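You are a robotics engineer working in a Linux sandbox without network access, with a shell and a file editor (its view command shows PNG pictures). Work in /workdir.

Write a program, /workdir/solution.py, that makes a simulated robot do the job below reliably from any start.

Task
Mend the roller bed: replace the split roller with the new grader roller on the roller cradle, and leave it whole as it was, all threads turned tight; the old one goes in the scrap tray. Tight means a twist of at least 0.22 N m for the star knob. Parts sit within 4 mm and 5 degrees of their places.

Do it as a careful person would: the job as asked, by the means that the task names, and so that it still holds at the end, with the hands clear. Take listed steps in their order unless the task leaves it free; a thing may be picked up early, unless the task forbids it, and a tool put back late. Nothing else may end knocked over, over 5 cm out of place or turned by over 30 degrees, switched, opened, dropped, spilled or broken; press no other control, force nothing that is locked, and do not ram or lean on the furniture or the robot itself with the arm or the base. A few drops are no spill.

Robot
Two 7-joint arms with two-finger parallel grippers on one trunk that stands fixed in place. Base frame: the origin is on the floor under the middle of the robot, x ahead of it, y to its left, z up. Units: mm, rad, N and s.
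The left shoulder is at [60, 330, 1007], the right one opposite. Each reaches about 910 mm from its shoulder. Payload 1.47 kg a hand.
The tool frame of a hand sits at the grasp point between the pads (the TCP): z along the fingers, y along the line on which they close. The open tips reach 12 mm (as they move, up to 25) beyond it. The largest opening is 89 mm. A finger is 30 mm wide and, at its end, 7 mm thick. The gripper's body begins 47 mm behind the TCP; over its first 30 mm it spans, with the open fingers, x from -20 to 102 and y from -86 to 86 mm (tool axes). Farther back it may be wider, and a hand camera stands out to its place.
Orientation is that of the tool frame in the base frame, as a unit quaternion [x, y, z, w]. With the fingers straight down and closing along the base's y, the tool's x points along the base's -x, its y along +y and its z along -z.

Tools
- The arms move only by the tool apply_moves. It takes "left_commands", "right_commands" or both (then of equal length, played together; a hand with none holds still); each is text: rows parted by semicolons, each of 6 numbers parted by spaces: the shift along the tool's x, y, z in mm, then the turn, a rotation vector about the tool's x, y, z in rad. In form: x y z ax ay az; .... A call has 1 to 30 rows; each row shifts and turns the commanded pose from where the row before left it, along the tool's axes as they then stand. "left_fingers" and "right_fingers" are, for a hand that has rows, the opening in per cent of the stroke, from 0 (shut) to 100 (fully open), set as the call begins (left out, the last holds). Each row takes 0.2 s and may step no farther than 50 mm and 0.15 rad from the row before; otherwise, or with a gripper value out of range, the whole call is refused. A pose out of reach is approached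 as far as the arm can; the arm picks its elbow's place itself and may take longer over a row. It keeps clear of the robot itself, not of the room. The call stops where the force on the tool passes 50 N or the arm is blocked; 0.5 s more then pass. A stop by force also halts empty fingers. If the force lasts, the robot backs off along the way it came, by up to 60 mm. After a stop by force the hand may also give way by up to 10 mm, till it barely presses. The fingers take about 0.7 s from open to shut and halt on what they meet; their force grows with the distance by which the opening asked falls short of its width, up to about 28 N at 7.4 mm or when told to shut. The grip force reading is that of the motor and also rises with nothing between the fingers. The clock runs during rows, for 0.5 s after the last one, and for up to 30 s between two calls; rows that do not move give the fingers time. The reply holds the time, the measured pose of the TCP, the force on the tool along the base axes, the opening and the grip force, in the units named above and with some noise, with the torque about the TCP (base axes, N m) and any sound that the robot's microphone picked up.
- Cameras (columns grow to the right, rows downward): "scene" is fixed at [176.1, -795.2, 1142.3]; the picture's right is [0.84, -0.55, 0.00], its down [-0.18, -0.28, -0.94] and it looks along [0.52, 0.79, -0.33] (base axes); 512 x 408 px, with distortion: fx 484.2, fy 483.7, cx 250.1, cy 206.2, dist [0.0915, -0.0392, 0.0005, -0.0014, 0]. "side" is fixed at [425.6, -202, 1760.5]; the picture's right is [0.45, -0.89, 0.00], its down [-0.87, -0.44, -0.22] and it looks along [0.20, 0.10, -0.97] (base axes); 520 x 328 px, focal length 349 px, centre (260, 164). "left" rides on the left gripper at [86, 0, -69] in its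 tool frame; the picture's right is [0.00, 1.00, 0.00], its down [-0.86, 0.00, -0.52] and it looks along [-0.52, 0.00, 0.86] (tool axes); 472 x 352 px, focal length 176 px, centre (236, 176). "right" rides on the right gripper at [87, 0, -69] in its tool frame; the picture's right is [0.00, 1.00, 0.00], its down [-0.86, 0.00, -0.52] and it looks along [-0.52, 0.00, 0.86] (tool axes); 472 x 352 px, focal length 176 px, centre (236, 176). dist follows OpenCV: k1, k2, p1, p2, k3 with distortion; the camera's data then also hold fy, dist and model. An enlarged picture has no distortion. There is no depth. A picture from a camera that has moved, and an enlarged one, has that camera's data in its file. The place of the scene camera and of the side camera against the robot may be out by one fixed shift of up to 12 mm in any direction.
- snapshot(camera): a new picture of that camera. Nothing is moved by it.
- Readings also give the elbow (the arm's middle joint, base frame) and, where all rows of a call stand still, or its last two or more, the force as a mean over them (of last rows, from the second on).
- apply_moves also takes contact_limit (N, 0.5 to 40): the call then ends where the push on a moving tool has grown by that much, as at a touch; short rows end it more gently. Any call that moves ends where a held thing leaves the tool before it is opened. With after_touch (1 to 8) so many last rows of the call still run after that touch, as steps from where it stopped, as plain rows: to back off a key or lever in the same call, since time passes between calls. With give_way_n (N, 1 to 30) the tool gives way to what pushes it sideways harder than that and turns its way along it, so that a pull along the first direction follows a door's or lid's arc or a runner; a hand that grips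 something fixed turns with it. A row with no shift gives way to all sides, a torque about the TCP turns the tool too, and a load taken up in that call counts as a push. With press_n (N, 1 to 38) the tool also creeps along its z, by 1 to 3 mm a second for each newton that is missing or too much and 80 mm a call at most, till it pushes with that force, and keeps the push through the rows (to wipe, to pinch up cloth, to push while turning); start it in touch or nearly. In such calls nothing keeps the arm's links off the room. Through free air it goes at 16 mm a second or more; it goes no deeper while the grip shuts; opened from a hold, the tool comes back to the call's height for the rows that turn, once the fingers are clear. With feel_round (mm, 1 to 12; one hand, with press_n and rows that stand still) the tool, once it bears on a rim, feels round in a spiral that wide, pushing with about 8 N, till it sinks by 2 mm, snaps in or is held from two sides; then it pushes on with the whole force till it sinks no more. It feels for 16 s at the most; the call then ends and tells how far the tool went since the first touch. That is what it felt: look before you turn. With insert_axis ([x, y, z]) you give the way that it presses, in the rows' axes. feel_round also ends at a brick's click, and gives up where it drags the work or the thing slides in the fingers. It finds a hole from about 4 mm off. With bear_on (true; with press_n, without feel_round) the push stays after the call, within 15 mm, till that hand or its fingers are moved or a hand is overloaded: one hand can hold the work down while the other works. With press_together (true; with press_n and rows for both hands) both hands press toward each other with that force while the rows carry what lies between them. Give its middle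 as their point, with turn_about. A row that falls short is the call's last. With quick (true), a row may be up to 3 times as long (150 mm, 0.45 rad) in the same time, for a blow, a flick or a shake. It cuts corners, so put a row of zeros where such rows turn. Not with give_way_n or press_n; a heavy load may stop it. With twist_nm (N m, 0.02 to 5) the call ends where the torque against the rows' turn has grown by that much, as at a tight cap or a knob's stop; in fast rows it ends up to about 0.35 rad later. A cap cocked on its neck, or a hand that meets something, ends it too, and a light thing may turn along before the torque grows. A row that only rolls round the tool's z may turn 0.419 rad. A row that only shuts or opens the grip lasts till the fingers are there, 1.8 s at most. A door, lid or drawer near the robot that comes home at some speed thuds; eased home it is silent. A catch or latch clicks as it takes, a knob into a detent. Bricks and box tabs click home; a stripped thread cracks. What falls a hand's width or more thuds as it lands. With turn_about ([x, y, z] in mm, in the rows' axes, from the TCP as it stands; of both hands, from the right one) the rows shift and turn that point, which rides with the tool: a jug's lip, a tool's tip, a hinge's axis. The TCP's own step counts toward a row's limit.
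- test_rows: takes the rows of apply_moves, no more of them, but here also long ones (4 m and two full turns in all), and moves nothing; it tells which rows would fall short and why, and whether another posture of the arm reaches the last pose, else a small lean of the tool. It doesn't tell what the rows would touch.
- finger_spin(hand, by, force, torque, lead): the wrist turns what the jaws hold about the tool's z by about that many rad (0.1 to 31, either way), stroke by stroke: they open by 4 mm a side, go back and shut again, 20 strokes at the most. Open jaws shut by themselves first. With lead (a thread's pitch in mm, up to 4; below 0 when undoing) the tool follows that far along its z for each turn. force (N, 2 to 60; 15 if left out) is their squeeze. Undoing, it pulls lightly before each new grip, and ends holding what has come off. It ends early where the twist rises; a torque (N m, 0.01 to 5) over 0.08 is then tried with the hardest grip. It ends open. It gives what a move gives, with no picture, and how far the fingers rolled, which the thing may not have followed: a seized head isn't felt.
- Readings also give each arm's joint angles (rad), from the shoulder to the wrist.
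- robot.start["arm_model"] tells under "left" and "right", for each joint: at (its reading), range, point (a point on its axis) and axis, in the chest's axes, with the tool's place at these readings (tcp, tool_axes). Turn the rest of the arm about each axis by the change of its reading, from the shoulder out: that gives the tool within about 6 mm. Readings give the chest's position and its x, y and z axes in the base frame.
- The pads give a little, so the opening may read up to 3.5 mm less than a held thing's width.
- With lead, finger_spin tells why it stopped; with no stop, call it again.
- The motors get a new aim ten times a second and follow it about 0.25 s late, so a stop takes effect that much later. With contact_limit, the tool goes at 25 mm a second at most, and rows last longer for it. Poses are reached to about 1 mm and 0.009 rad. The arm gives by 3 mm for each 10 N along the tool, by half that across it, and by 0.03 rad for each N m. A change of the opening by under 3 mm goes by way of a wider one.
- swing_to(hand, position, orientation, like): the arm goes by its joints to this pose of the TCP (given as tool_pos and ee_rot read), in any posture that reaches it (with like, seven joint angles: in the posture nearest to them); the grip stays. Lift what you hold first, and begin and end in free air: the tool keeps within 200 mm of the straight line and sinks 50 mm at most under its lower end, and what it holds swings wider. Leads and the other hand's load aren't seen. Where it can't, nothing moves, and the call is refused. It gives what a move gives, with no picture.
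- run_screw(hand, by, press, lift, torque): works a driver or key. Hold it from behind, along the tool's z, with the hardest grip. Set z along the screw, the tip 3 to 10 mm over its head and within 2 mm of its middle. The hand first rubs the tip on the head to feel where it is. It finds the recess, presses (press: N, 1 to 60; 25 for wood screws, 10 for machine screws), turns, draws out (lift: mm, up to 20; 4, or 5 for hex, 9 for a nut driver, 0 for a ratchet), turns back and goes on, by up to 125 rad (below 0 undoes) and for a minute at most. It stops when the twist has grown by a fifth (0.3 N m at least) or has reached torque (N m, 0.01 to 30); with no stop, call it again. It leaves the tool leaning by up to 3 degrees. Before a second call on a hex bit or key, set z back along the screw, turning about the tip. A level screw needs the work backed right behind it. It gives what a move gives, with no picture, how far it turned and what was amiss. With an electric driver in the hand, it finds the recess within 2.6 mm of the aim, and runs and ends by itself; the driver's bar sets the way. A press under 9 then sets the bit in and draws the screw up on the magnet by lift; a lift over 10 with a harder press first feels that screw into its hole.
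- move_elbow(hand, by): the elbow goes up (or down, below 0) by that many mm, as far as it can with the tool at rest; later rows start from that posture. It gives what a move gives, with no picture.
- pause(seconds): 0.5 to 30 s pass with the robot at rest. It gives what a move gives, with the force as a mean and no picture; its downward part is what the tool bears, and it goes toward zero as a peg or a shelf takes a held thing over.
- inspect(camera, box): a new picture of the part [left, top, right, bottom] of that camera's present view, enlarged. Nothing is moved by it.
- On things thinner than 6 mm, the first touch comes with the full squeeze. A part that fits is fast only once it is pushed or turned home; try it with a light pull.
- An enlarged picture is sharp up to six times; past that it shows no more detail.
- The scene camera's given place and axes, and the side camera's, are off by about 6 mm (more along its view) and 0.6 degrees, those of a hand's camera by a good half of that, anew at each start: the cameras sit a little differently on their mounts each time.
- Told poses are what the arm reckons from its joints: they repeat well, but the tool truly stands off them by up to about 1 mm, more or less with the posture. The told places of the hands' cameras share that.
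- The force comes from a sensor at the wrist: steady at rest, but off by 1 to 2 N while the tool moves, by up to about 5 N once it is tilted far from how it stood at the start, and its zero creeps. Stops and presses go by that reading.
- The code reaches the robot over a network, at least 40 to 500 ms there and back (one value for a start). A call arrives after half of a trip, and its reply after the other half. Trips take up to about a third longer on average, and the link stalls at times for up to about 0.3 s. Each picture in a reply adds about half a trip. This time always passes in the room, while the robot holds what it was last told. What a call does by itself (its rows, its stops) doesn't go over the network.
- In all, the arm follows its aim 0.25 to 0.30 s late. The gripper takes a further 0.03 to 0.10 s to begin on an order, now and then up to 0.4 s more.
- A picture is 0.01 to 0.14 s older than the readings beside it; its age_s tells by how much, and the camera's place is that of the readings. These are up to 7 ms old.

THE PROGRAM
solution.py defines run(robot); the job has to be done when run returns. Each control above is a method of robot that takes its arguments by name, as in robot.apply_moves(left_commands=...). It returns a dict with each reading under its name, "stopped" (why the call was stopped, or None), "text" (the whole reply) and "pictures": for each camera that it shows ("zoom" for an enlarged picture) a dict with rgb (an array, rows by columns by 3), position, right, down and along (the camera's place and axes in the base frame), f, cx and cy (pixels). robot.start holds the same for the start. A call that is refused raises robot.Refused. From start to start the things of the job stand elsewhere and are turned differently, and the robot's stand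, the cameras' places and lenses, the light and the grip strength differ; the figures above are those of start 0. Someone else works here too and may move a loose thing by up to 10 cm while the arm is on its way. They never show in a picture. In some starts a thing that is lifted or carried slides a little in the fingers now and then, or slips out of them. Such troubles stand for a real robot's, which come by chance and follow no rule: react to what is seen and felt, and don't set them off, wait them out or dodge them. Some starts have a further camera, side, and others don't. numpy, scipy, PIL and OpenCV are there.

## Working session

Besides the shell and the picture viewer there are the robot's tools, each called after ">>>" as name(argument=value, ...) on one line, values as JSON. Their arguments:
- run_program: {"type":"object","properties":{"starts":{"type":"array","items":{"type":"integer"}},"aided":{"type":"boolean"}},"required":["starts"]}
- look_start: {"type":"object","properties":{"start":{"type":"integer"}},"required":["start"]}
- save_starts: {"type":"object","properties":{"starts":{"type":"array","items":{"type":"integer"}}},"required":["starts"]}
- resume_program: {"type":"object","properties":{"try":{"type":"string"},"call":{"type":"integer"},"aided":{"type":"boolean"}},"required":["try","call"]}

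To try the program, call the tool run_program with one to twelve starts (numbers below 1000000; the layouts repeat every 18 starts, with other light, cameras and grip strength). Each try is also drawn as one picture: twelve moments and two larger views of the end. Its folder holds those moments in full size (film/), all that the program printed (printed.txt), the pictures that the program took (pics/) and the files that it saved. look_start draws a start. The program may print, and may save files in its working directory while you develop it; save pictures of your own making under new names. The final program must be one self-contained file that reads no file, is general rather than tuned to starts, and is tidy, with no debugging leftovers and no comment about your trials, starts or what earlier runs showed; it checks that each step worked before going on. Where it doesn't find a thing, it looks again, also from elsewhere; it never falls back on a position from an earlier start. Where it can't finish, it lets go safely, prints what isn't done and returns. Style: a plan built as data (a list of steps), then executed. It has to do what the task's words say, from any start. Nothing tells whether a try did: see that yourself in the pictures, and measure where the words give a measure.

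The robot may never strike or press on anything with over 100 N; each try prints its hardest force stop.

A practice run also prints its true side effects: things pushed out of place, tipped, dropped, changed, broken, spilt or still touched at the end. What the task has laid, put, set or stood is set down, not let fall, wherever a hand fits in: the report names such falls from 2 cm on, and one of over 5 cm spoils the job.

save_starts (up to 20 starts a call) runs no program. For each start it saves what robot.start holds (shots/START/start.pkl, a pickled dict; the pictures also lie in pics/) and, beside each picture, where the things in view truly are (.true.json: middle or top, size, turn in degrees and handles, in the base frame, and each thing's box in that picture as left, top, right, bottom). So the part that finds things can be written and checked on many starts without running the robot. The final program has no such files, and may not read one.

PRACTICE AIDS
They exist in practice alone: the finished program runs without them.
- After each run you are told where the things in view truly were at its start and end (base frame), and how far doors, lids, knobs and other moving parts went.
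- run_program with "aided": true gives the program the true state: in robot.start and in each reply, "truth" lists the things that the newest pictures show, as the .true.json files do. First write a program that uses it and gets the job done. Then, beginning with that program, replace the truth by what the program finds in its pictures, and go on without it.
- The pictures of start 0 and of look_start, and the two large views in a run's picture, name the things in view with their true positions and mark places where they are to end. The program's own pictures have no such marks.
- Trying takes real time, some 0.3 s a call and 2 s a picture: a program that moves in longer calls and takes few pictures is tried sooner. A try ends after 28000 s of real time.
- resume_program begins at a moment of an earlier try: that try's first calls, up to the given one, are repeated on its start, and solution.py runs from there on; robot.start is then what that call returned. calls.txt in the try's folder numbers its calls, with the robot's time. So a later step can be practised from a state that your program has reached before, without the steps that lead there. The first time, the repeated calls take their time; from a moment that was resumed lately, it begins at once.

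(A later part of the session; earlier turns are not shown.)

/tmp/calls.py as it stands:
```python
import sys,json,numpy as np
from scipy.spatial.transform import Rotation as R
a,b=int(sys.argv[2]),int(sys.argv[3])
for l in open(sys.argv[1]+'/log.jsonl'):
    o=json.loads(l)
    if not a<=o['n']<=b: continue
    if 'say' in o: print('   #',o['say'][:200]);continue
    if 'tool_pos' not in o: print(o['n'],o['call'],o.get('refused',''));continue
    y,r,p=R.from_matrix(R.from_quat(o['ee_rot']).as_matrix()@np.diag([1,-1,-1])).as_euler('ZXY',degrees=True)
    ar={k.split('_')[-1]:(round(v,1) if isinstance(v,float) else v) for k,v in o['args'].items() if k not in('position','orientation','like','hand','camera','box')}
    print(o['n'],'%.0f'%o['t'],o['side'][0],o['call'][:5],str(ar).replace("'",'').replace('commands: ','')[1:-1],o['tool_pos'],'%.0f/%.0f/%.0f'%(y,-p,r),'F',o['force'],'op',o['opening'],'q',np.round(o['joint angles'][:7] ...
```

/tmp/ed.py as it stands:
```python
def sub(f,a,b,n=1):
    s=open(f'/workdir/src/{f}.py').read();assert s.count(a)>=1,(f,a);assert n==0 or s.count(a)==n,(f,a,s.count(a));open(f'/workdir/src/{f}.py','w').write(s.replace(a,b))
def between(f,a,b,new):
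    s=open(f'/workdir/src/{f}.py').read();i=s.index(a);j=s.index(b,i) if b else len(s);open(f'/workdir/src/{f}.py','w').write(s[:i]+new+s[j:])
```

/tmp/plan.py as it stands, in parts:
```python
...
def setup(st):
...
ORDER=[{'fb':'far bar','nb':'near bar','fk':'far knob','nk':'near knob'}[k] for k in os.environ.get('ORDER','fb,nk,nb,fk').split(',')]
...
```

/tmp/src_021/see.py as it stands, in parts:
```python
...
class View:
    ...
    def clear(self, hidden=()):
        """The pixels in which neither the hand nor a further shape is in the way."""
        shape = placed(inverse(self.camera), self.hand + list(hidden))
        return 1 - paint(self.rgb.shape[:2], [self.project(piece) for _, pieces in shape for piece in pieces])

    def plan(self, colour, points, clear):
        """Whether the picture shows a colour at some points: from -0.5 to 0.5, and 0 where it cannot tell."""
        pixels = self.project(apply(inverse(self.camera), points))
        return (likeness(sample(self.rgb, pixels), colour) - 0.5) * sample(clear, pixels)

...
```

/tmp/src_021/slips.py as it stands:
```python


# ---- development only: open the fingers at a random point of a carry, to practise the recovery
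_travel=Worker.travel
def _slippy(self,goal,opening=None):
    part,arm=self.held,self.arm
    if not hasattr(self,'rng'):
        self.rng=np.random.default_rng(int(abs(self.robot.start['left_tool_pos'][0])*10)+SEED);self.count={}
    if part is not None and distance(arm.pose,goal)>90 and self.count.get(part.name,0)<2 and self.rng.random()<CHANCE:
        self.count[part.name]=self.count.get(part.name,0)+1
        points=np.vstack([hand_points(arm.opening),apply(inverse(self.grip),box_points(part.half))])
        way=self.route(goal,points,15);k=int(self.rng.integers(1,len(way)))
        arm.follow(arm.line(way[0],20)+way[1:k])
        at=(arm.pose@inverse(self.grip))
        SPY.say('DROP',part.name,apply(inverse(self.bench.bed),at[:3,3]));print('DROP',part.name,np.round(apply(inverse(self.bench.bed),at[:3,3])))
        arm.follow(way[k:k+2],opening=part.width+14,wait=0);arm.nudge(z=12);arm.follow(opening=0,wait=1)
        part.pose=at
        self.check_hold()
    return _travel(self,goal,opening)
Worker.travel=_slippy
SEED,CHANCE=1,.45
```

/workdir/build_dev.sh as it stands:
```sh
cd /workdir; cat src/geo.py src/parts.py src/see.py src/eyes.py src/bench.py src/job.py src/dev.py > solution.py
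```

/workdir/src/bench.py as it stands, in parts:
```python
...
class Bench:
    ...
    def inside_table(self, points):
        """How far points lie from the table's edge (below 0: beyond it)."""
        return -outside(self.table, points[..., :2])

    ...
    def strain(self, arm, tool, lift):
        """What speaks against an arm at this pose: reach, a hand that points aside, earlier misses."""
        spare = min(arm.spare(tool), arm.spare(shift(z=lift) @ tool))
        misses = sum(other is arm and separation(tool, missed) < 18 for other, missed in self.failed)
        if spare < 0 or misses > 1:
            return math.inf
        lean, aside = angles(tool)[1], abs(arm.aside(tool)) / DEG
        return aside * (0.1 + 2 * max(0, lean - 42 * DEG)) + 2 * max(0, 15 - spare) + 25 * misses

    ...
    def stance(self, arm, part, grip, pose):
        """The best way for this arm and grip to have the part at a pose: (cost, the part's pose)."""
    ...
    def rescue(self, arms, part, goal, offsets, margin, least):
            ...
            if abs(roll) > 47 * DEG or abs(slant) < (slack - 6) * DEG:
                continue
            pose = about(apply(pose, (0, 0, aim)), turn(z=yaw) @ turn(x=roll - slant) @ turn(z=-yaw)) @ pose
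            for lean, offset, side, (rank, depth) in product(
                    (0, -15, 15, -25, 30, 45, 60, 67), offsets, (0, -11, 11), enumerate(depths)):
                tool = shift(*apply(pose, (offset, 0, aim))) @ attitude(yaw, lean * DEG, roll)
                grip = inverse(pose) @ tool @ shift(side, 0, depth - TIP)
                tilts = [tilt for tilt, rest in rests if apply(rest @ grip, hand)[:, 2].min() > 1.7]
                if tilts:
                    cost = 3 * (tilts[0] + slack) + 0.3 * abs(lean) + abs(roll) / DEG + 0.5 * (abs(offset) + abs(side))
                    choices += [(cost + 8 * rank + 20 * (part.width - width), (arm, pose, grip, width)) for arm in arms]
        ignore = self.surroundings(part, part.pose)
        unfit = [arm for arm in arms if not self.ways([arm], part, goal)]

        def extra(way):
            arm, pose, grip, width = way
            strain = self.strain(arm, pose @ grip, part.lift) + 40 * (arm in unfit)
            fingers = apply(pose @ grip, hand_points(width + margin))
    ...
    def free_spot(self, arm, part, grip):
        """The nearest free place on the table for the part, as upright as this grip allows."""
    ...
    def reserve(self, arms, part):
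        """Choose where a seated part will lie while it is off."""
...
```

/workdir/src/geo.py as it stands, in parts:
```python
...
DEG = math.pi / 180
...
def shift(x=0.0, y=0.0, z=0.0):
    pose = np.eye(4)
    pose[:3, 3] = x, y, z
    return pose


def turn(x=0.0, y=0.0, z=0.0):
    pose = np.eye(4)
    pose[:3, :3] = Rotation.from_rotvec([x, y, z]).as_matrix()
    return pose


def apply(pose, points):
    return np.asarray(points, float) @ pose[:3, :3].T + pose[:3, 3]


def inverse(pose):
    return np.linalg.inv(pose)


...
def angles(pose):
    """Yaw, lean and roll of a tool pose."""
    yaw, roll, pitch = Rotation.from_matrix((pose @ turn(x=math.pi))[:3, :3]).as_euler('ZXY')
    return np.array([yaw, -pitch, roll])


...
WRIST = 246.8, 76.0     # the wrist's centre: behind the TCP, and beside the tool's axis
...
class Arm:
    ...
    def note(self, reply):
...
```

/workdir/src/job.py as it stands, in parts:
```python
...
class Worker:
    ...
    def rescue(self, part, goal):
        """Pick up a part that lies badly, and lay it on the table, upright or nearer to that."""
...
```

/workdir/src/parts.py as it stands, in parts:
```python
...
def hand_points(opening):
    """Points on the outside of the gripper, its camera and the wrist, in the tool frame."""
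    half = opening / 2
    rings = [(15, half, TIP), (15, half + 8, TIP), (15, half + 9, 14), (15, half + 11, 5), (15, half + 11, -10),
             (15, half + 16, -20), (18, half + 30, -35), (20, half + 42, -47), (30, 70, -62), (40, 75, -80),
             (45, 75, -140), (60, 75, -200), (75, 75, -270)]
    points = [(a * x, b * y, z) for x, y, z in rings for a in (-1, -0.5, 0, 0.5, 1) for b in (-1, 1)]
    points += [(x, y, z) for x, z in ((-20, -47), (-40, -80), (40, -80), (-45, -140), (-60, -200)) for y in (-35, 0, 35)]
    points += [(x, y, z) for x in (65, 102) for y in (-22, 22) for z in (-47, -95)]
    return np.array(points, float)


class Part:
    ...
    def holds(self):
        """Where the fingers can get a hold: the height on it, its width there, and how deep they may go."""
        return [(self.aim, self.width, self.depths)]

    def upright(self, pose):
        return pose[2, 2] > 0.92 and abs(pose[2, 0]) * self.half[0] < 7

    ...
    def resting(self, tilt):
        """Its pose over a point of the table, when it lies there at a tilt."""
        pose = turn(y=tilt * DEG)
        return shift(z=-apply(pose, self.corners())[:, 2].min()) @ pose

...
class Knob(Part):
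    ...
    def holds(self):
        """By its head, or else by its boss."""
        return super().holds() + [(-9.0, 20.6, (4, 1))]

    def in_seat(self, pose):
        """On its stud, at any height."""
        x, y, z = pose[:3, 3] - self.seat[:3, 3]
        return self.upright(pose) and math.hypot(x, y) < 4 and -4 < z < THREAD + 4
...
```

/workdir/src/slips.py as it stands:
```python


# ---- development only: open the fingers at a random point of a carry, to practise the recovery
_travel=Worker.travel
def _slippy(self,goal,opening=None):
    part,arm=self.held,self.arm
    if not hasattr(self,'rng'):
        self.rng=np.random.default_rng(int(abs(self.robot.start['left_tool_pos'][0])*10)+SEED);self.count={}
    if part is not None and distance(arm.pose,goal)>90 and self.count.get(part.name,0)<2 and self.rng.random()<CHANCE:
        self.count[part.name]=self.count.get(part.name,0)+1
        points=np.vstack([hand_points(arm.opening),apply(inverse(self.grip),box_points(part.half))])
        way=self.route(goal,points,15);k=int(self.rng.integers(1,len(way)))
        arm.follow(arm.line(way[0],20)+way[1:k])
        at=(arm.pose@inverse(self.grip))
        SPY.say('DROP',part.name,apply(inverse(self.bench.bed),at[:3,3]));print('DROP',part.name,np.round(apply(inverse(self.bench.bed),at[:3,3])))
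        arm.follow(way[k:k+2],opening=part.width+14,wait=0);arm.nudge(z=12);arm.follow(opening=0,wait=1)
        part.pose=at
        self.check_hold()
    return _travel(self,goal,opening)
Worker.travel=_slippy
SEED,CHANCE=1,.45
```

```bash
cd /workdir; python3 /tmp/calls.py runs/021_start3 524 536 | cut -c1-240; python3 /tmp/calls.py runs/021_start3 573 584 | cut -c1-240; python3 /tmp/calls.py runs/021_start7 205 230 | cut -c1-240 | grep -v "pause\|snapshot\|inspect"
```

```text
524 1022 l apply 3 [601.4, 522.7, 782.7] 20/81/0 F [0.2, 0.7, 0.1] op 35.6 q [-1.2, 1.5, 0.9, 2.2, -0.3, -1.4, -1.0]   
525 pause 
526 snapshot 
527 inspect 
   # in hand far knob 0.63 [-0.22, 0.0, 0.07] -0.66
528 1026 l apply limit: 4, 12 [601.5, 523.1, 780.9] 20/81/0 F [0.1, 1.7, 2.3] op 35.6 q [-1.2, 1.5, 0.9, 2.2, -0.3, -1.4, -1.0] stopped in row 3 (left hand): the force on the tool changed by as much  
529 1028 l apply limit: 16, 6 [601.6, 522.5, 801.2] 20/81/0 F [0.1, 0.7, -0.4] op 35.6 q [-1.2, 1.5, 0.9, 2.3, -0.3, -1.4, -1.0]   
   # SETBACK something is in the way of the far knob
530 1030 l apply 4 [601.3, 523.3, 845.0] 20/81/0 F [0.1, 0.8, 0.1] op 35.6 q [-1.3, 1.4, 1.0, 2.3, -0.2, -1.4, -1.1]   
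531 1033 l apply 9 [591.9, 408.7, 808.2] -0/53/-0 F [0.0, 0.6, 0.1] op 35.6 q [-1.2, 1.0, 1.2, 2.5, 0.4, -0.9, -1.2]   
532 pause 
533 snapshot 
534 inspect 
   # in hand far knob 0.62 [0.05, 0.0, 0.09] -0.66
535 1036 l apply 2 [593.6, 409.1, 794.1] -0/52/0 F [0.2, 0.6, -0.1] op 35.6 q [-1.2, 1.0, 1.1, 2.5, 0.4, -0.9, -1.2]   
536 1037 l apply 2 [592.1, 408.9, 792.8] -0/52/-0 F [0.0, 0.7, -0.3] op 35.6 q [-1.2, 1.0, 1.1, 2.5, 0.4, -0.9, -1.2]   
573 inspect 
   # in hand far knob 0.68 [-1.31, 0.0, -1.8] -0.33
574 1099 l apply 2 [774.1, 463.8, 797.1] 20/73/-0 F [0.3, 0.5, -0.4] op 35.9 q [0.2, 1.1, -0.3, 1.7, 0.3, -0.9, 0.2]   
575 1101 l apply limit: 4, 12 [774.4, 464.2, 791.7] 20/73/-0 F [0.0, 0.4, 1.2] op 35.9 q [0.2, 1.2, -0.3, 1.7, 0.3, -0.9, 0.2] stopped in row 6 (left hand): the force on the tool changed by as much  
576 1103 l apply limit: 16, 6 [773.2, 463.3, 811.3] 20/73/-0 F [0.6, 0.4, -0.3] op 35.9 q [0.2, 1.1, -0.3, 1.7, 0.3, -0.9, 0.2]   
   # SETBACK something is in the way of the far knob
577 1106 l apply 3 [773.4, 463.5, 843.2] 20/73/-0 F [0.8, 0.5, -0.3] op 35.9 q [0.2, 1.0, -0.4, 1.8, 0.3, -0.8, 0.2]   
578 1109 l apply 10 [786.7, 582.9, 820.0] 20/74/-0 F [0.6, 0.3, -0.3] op 35.9 q [-0.1, 1.2, -0.3, 1.6, -0.0, -0.8, 0.3]   
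579 1110 l apply 2 [787.1, 583.7, 811.7] 20/73/0 F [0.3, 0.5, -0.3] op 35.9 q [-0.1, 1.2, -0.3, 1.5, -0.0, -0.8, 0.3]   
580 pause 
581 snapshot 
582 inspect 
   # in hand far knob 0.71 [-0.03, 0.0, 0.0] 0.27
583 1113 l apply 2 [786.7, 582.7, 797.8] 20/73/0 F [0.5, 0.3, -0.3] op 35.9 q [-0.1, 1.2, -0.3, 1.5, 0.0, -0.8, 0.3]   
584 1116 l apply limit: 4, 12 [789.4, 584.3, 788.7] 20/74/0 F [0.5, 0.4, -0.5] op 35.9 q [-0.1, 1.3, -0.3, 1.5, 0.0, -0.8, 0.3] stopped in row 10 (left hand): the arm was blocked (hand on something   
205 438 l apply fingers: 40.1, 3 [807.3, 303.8, 882.5] 16/25/0 F [0.5, 0.6, 0.0] op 36.1 q [0.2, 0.8, -0.2, 1.3, -0.0, 0.6, 0.4]   
   # SETBACK the far knob slipped out of the fingers
206 439 l apply 3 [807.4, 304.3, 914.6] 16/25/0 F [0.6, 0.8, -0.2] op 36.1 q [0.2, 0.8, -0.2, 1.3, -0.0, 0.7, 0.4]   
207 441 l apply fingers: 100.0, 5 [733.5, 305.1, 950.5] 0/30/-0 F [0.5, 0.1, 0.0] op 88.8 q [0.1, 0.4, -0.1, 1.8, 0.0, 0.4, 0.0]   
   # find far knob 1 0.61 [906.66, 588.21, 759.83] [-0.58, -0.0, 0.82] -150.23
210 448 l apply fingers: 100.0, 9 [855.6, 439.7, 899.8] -0/30/-0 F [0.9, 0.2, 0.1] op 88.8 q [-0.2, 1.0, 0.0, 1.0, 0.1, 0.7, -0.2]   
214 452 l apply fingers: 100.0, 9 [736.7, 589.3, 901.0] 0/30/-0 F [0.7, 0.3, -0.1] op 88.8 q [-0.5, 0.6, 0.1, 1.5, 0.3, 0.5, -0.6]   
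218 456 l apply fingers: 100.0, 7 [787.8, 704.3, 900.0] 0/30/-0 F [0.7, 0.5, 0.1] op 88.8 q [-0.6, 1.2, 0.1, 0.6, 0.2, 1.0, -0.6]   
   # find far knob 3 0.79 [909.94, 600.61, 754.17] [0.01, 0.01, -1.0] -144.26
   # rescue left [20.74, 60.0, 0.19] grip [0.0, -120.9, 0.0] [19.31, 0.0, -20.55] False False 9 1
222 466 l apply fingers: 33.3, 8 [890.9, 595.6, 822.1] 21/60/0 F [1.2, 1.2, 0.1] op 29.7 q [-0.2, 1.4, -0.2, 0.8, 0.4, -0.1, -0.2]   
223 467 l apply 3 [890.8, 594.0, 801.0] 20/60/0 F [0.8, 0.7, 0.0] op 29.7 q [-0.2, 1.5, -0.2, 0.7, 0.4, -0.1, -0.2]   
224 471 l apply limit: 6, 13 [892.7, 595.0, 778.0] 21/60/0 F [1.3, 1.0, 4.3] op 29.7 q [-0.2, 1.6, -0.3, 0.6, 0.4, -0.0, -0.1]   
225 472 l apply 4 [890.2, 595.1, 796.3] 21/60/-0 F [0.9, 0.5, 0.1] op 29.7 q [-0.2, 1.5, -0.2, 0.7, 0.4, -0.1, -0.2]   
   # SETBACK the fingers did not get round the far knob
226 474 l apply 2 [889.5, 593.9, 807.3] 21/60/-0 F [0.5, 0.5, 0.0] op 29.7 q [-0.2, 1.4, -0.2, 0.8, 0.4, -0.1, -0.2]   
227 476 l apply fingers: 100.0, 8 [830.4, 603.1, 950.9] 0/30/0 F [0.7, 0.8, -0.3] op 88.3 q [-0.4, 1.1, 0.0, 0.5, 0.2, 1.0, -0.5]   
   # find far knob 1 0.72 [908.73, 601.86, 750.59] [-0.0, -0.0, -1.0] 164.37
230 482 l apply fingers: 100.0, 8 [857.7, 452.5, 900.7] -0/30/0 F [0.4, 0.6, 0.0] op 88.3 q [-0.1, 1.0, -0.1, 1.0, 0.2, 0.7, -0.3]   
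```

```bash
cd /workdir; cat > /tmp/e4.py <<'EOF'
exec(open('/tmp/ed.py').read())
sub('parts','''    points += [(x, y, z) for x, z in ((-20, -47), (-40, -80), (40, -80), (-45, -140), (-60, -200)) for y in (-35, 0, 35)]
''','''    body = (-20, -47), (-55, -82), (40, -80), (-55, -140), (-60, -200)
    points += [(x, y, z) for x, z in body for y in (-35, 0, 35)]
''')
sub('parts','''    def upright(self, pose):''','''    def fouls(self, points):
        """Whether the hand, with these points on its outside, would strike it on the way in."""
        return False

    def upright(self, pose):''')
sub('parts','''        """By its head, or else by its boss."""
        return super().holds() + [(-9.0, 20.6, (4, 1))]
''','''        """By its head, or else by its boss."""
        return super().holds() + [(2.0, self.width, (7, 3)), (-9.0, 20.6, (4, 1))]

    def fouls(self, points):
        return np.any((np.hypot(*points[:, :2].T) < 19) & (points[:, 2] > -2.5) & (points[:, 2] < 13))
''')
sub('bench','''                if tilts:
''','''                if tilts and not part.fouls(apply(grip, hand)):
''')
sub('bench','''        """What speaks against an arm at this pose: reach, a hand that points aside, earlier misses."""
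''','''        """What speaks against an arm at this pose: reach, a low wrist, a hand that points aside, earlier misses."""
        wrist = apply(tool, (-WRIST[1] - 50, 0, -WRIST[0]))
        if wrist[2] < self.level + 10 and self.inside_table(wrist) > -50:
            return math.inf
''')
EOF
python3 /tmp/e4.py; cat /tmp/t9.py; ls /tmp/cases | wc -l; ls /tmp/cases | sed 's/_[0-9]*\.pkl//' | sort | uniq -c
```

```text
exec(open('/tmp/cases.py').read().split("if __name__")[0])
P='/tmp/poses.pkl';K=pickle.load(open(P,'rb')) if os.path.exists(P) else {}
for f in sorted(f for pat in sys.argv[2:] for f in glob.glob('/tmp/cases/'+pat+'*')):
    if f in K and K[f] is None: continue
    c,b,V,p,t=load(f)
    if len(V)!=3 or t is None: K[f]=None;continue
    if not any(w in p.name for w in sys.argv[1].split(',')): continue
    if f not in K: K[f]=Eyes(None,b).find(V,p)
    s,pose=K[f]
    if pose is None or np.linalg.norm(pose[:3,3]-t['centre'])>6: print(f[11:-4],p.name,'not found %.2f'%s,np.round(apply(inverse(b.bed),t['centre'])));continue
    for o in b.parts.values():
        if o is not p and not o.seated and distance(o.pose,pose)<200:
            q=o.pose;ok=Eyes(None,b).confirm(V,o);print('   ',o.name,ok,'%.2f'%SPY.last[2],np.round(o.pose[:3,3]-q[:3,3],1))
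    b.note(p,pose);A=arms(c);t0=time.time()
    goal=b.parts['scrap tray'].pose@shift(z=9) if 'split' in p.name else p.seat
    w=None if p.astray else b.ways(A,p,p.pose,goal)
    out='take %s %.0f'%(w[0][1].side,w[0][0]) if w else ''
    if not w:
        p.goal=goal
        for out,o,m,l in (('rescue',p.offsets,9,1),('slide',p.ends,9,1),('tight',p.offsets,4,1),('squeeze',p.offsets,4,-3)):
            r=b.rescue(A,p,goal,o,m,l)
            if r: break
        out='NONE' if r is None else '%s %s %s grip %s %s room %.1f'%(out,r[0].side,np.round(angles(r[1]@r[2])/DEG),np.round(angles(r[2])/DEG),np.round(r[2][:3,3]),b.clearance(apply(r[1]@r[2],hand_points(r[3]+m)),[p]))
    print(f[11:-4],p.name,np.round(apply(inverse(b.bed),t['centre'])).astype(int),'t%.0f'%tilt(pose),'%.2f'%s,out,'%.0fs'%(time.time()-t0),flush=True)
pickle.dump(K,open(P,'wb'))
215
      4 020_start0
     30 020_start1
     26 020_start11
      3 020_start12
     13 020_start14
     15 020_start15
     14 020_start2
     34 020_start4
     16 020_start5
     26 020_start6
      4 020_start7
     30 020_start9
```

```bash
cd /workdir; cat > /tmp/t10.py <<'EOF'
import sys
A_=sys.argv[1:];sys.argv=['x']
exec(open('/tmp/plan.py').read().split("if __name__")[0])
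st=int(A_[0]);w,b=setup(st)
for n in ORDER: b.reserve(w.arms,b.parts[n])
k=b.parts['far knob'];rng=np.random.default_rng(st)
for (u,v),tl in product(((-70,200),(150,170),(190,430),(20,-230),(-125,30)),(60,88,180)):
    yaw=rng.uniform(-3.14,3.14);k.seated=False;b.failed.clear()
    b.note(k,b.bed@shift(u,v)@turn(z=yaw)@k.resting(tl));out=[];t0=time.time()
    for it in range(4):
        if not k.astray: out.append('OK');break
        for o,m,l in ((k.offsets,9,1),(k.offsets,4,1),(k.offsets,4,-3)):
            r=b.rescue(w.arms,k,k.seat,o,m,l)
            if r: break
        if r is None: out.append('NONE');break
        arm,pose,grip,width=r
        try: spot=b.free_spot(arm,k,grip)
        except NotDone: out.append('NOSPOT');break
        p=b.stance(arm,k,grip,spot)[1]
        out.append('%s w%.0f m%d pick%s -> tilt %.0f lean %.0f at %s'%(arm.side[0],width,m,np.round(angles(pose@grip)/DEG).astype(int).tolist(),math.degrees(math.acos(p[2,2])),angles(p@grip)[1]/DEG,np.round(apply(inverse(b.bed),p[:3,3])[:2]).astype(int).tolist()))
        b.note(k,p)
    print((u,v),tl,'yaw %.0f'%(yaw/DEG),' | '.join(out),'%.0fs'%(time.time()-t0),flush=True)
EOF
(python3 /tmp/t10.py 7 > /tmp/a7.txt & python3 /tmp/t10.py 3 > /tmp/a3.txt; wait); cat /tmp/a7.txt; echo; cat /tmp/a3.txt
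```

```text
(-70, 200) 60 yaw 45 l w36 m9 pick[45, 0, 0] -> tilt 0 lean 60 at [117, 432] | OK 2s
(-70, 200) 88 yaw 143 l w36 m9 pick[143, -15, 0] -> tilt 0 lean 73 at [78, 480] | OK 2s
(-70, 200) 180 yaw 99 l w36 m9 pick[9, 67, 0] -> tilt 88 lean -25 at [-65, 492] | l w36 m9 pick[120, -25, 0] -> tilt 0 lean 63 at [78, 456] | OK 3s
(150, 170) 60 yaw -99 l w36 m9 pick[-83, 15, 26] -> tilt 0 lean 71 at [78, 480] | OK 2s
(150, 170) 88 yaw -72 l w36 m9 pick[-71, 30, 18] -> tilt 60 lean 58 at [-26, 564] | l w36 m9 pick[40, 15, 0] -> tilt 0 lean 75 at [65, 480] | OK 4s
(150, 170) 180 yaw 134 l w36 m9 pick[-46, 45, 0] -> tilt 180 lean 45 at [-26, 564] | l w36 m9 pick[25, 67, 0] -> tilt 88 lean -25 at [-65, 540] | l w36 m9 pick[120, -25, 0] -> tilt 0 lean 63 at [78, 456] | OK 4s
(190, 430) 60 yaw -178 l w36 m9 pick[2, 60, 0] -> tilt 0 lean 0 at [52, 192] | OK 2s
(190, 430) 88 yaw 116 NONE 7s
(190, 430) 180 yaw 107 l w21 m9 pick[2, 67, 0] -> tilt 88 lean -25 at [-52, 504] | l w36 m9 pick[120, -25, 0] -> tilt 0 lean 63 at [78, 456] | OK 3s
(20, -230) 60 yaw -12 r w36 m9 pick[-12, 15, 0] -> tilt 0 lean 75 at [52, -456] | OK 3s
(20, -230) 88 yaw -71 r w36 m9 pick[-70, -15, 3] -> tilt 0 lean 73 at [52, -456] | OK 2s
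(20, -230) 180 yaw -80 l w36 m9 pick[-20, 67, 0] -> tilt 88 lean -25 at [-117, -180] | l w36 m9 pick[-120, 0, 0] -> tilt 60 lean -28 at [-65, 480] | l w36 m9 pick[120, 0, 0] -> tilt 0 lean 60 at [130, 360] | OK 5s
(-125, 30) 60 yaw -88 l w36 m9 pick[-72, 15, 26] -> tilt 0 lean 71 at [78, 480] | OK 3s
(-125, 30) 88 yaw -20 l w36 m9 pick[-20, 30, 0] -> tilt 60 lean 58 at [-52, 504] | l w36 m9 pick[20, 0, 0] -> tilt 0 lean 60 at [130, 360] | OK 4s
(-125, 30) 180 yaw 2 l w36 m9 pick[-13, 67, 0] -> tilt 88 lean -25 at [-65, 504] | l w36 m9 pick[120, -25, 0] -> tilt 0 lean 63 at [78, 456] | OK 4s

(-70, 200) 60 yaw -149 l w36 m9 pick[-149, 0, 0] -> tilt 0 lean 60 at [65, 432] | OK 2s
(-70, 200) 88 yaw -95 l w36 m9 pick[-94, -15, 6] -> tilt 0 lean 73 at [78, 432] | OK 2s
(-70, 200) 180 yaw 108 l w36 m9 pick[-12, 67, 0] -> tilt 88 lean -25 at [-65, 336] | l w36 m9 pick[-140, -25, 0] -> tilt 0 lean 63 at [65, 432] | OK 3s
(150, 170) 60 yaw 30 l w36 m9 pick[30, 30, 0] -> tilt 60 lean 30 at [-78, 312] | l w36 m9 pick[140, 0, 0] -> tilt 0 lean 60 at [65, 432] | OK 5s
(150, 170) 88 yaw -146 l w36 m9 pick[34, 30, 0] -> tilt 60 lean 2 at [-78, 312] | l w36 m9 pick[0, 30, 0] -> tilt 0 lean -30 at [130, 408] | OK 3s
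(150, 170) 180 yaw -24 l w21 m9 pick[-144, -25, 0] -> tilt 88 lean 67 at [-78, 312] | l w36 m9 pick[0, -15, 0] -> tilt 0 lean 73 at [78, 432] | OK 3s
(190, 430) 60 yaw -8 l w36 m9 pick[-8, 30, 0] -> tilt 60 lean 30 at [-26, 456] | l w36 m9 pick[140, 0, 0] -> tilt 0 lean 60 at [65, 432] | OK 4s
(190, 430) 88 yaw -122 l w36 m9 pick[58, 60, -15] -> tilt 0 lean -28 at [130, 408] | OK 2s
(190, 430) 180 yaw 84 l w36 m9 pick[9, 30, 0] -> tilt 180 lean 30 at [-26, 456] | l w36 m9 pick[20, 67, 0] -> tilt 88 lean -25 at [-26, 456] | l w36 m9 pick[-120, -25, 0] -> tilt 0 lean 63 at [65, 432] | OK 3s
(20, -230) 60 yaw -139 r w36 m9 pick[-139, 0, 0] -> tilt 0 lean 60 at [130, -144] | OK 2s
(20, -230) 88 yaw -39 r w36 m9 pick[-39, -15, 0] -> tilt 0 lean 73 at [-65, 300] | OK 2s
(20, -230) 180 yaw 6 l w36 m9 pick[-24, 67, 0] -> tilt 88 lean -25 at [-52, 384] | l w36 m9 pick[20, 60, 0] -> tilt 0 lean -28 at [130, 408] | OK 3s
(-125, 30) 60 yaw -25 l w36 m9 pick[-17, 0, 13] -> tilt 0 lean 59 at [65, 432] | OK 2s
(-125, 30) 88 yaw 31 r w36 m9 pick[31, 30, 0] -> tilt 60 lean 58 at [-78, 312] | l w36 m9 pick[60, 0, 0] -> tilt 0 lean 60 at [65, 432] | OK 4s
(-125, 30) 180 yaw 86 l w36 m9 pick[-19, 67, 0] -> tilt 88 lean -25 at [-65, 336] | l w36 m9 pick[-140, -25, 0] -> tilt 0 lean 63 at [65, 432] | OK 3s
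```

```bash
cd /workdir; sed -i 's/^SEED,CHANCE=.*/SEED,CHANCE=2,.45/' src/slips.py; sh build_dev.sh; cat src/slips.py >> solution.py; python3 -m py_compile solution.py
```

```text
(no output)
```

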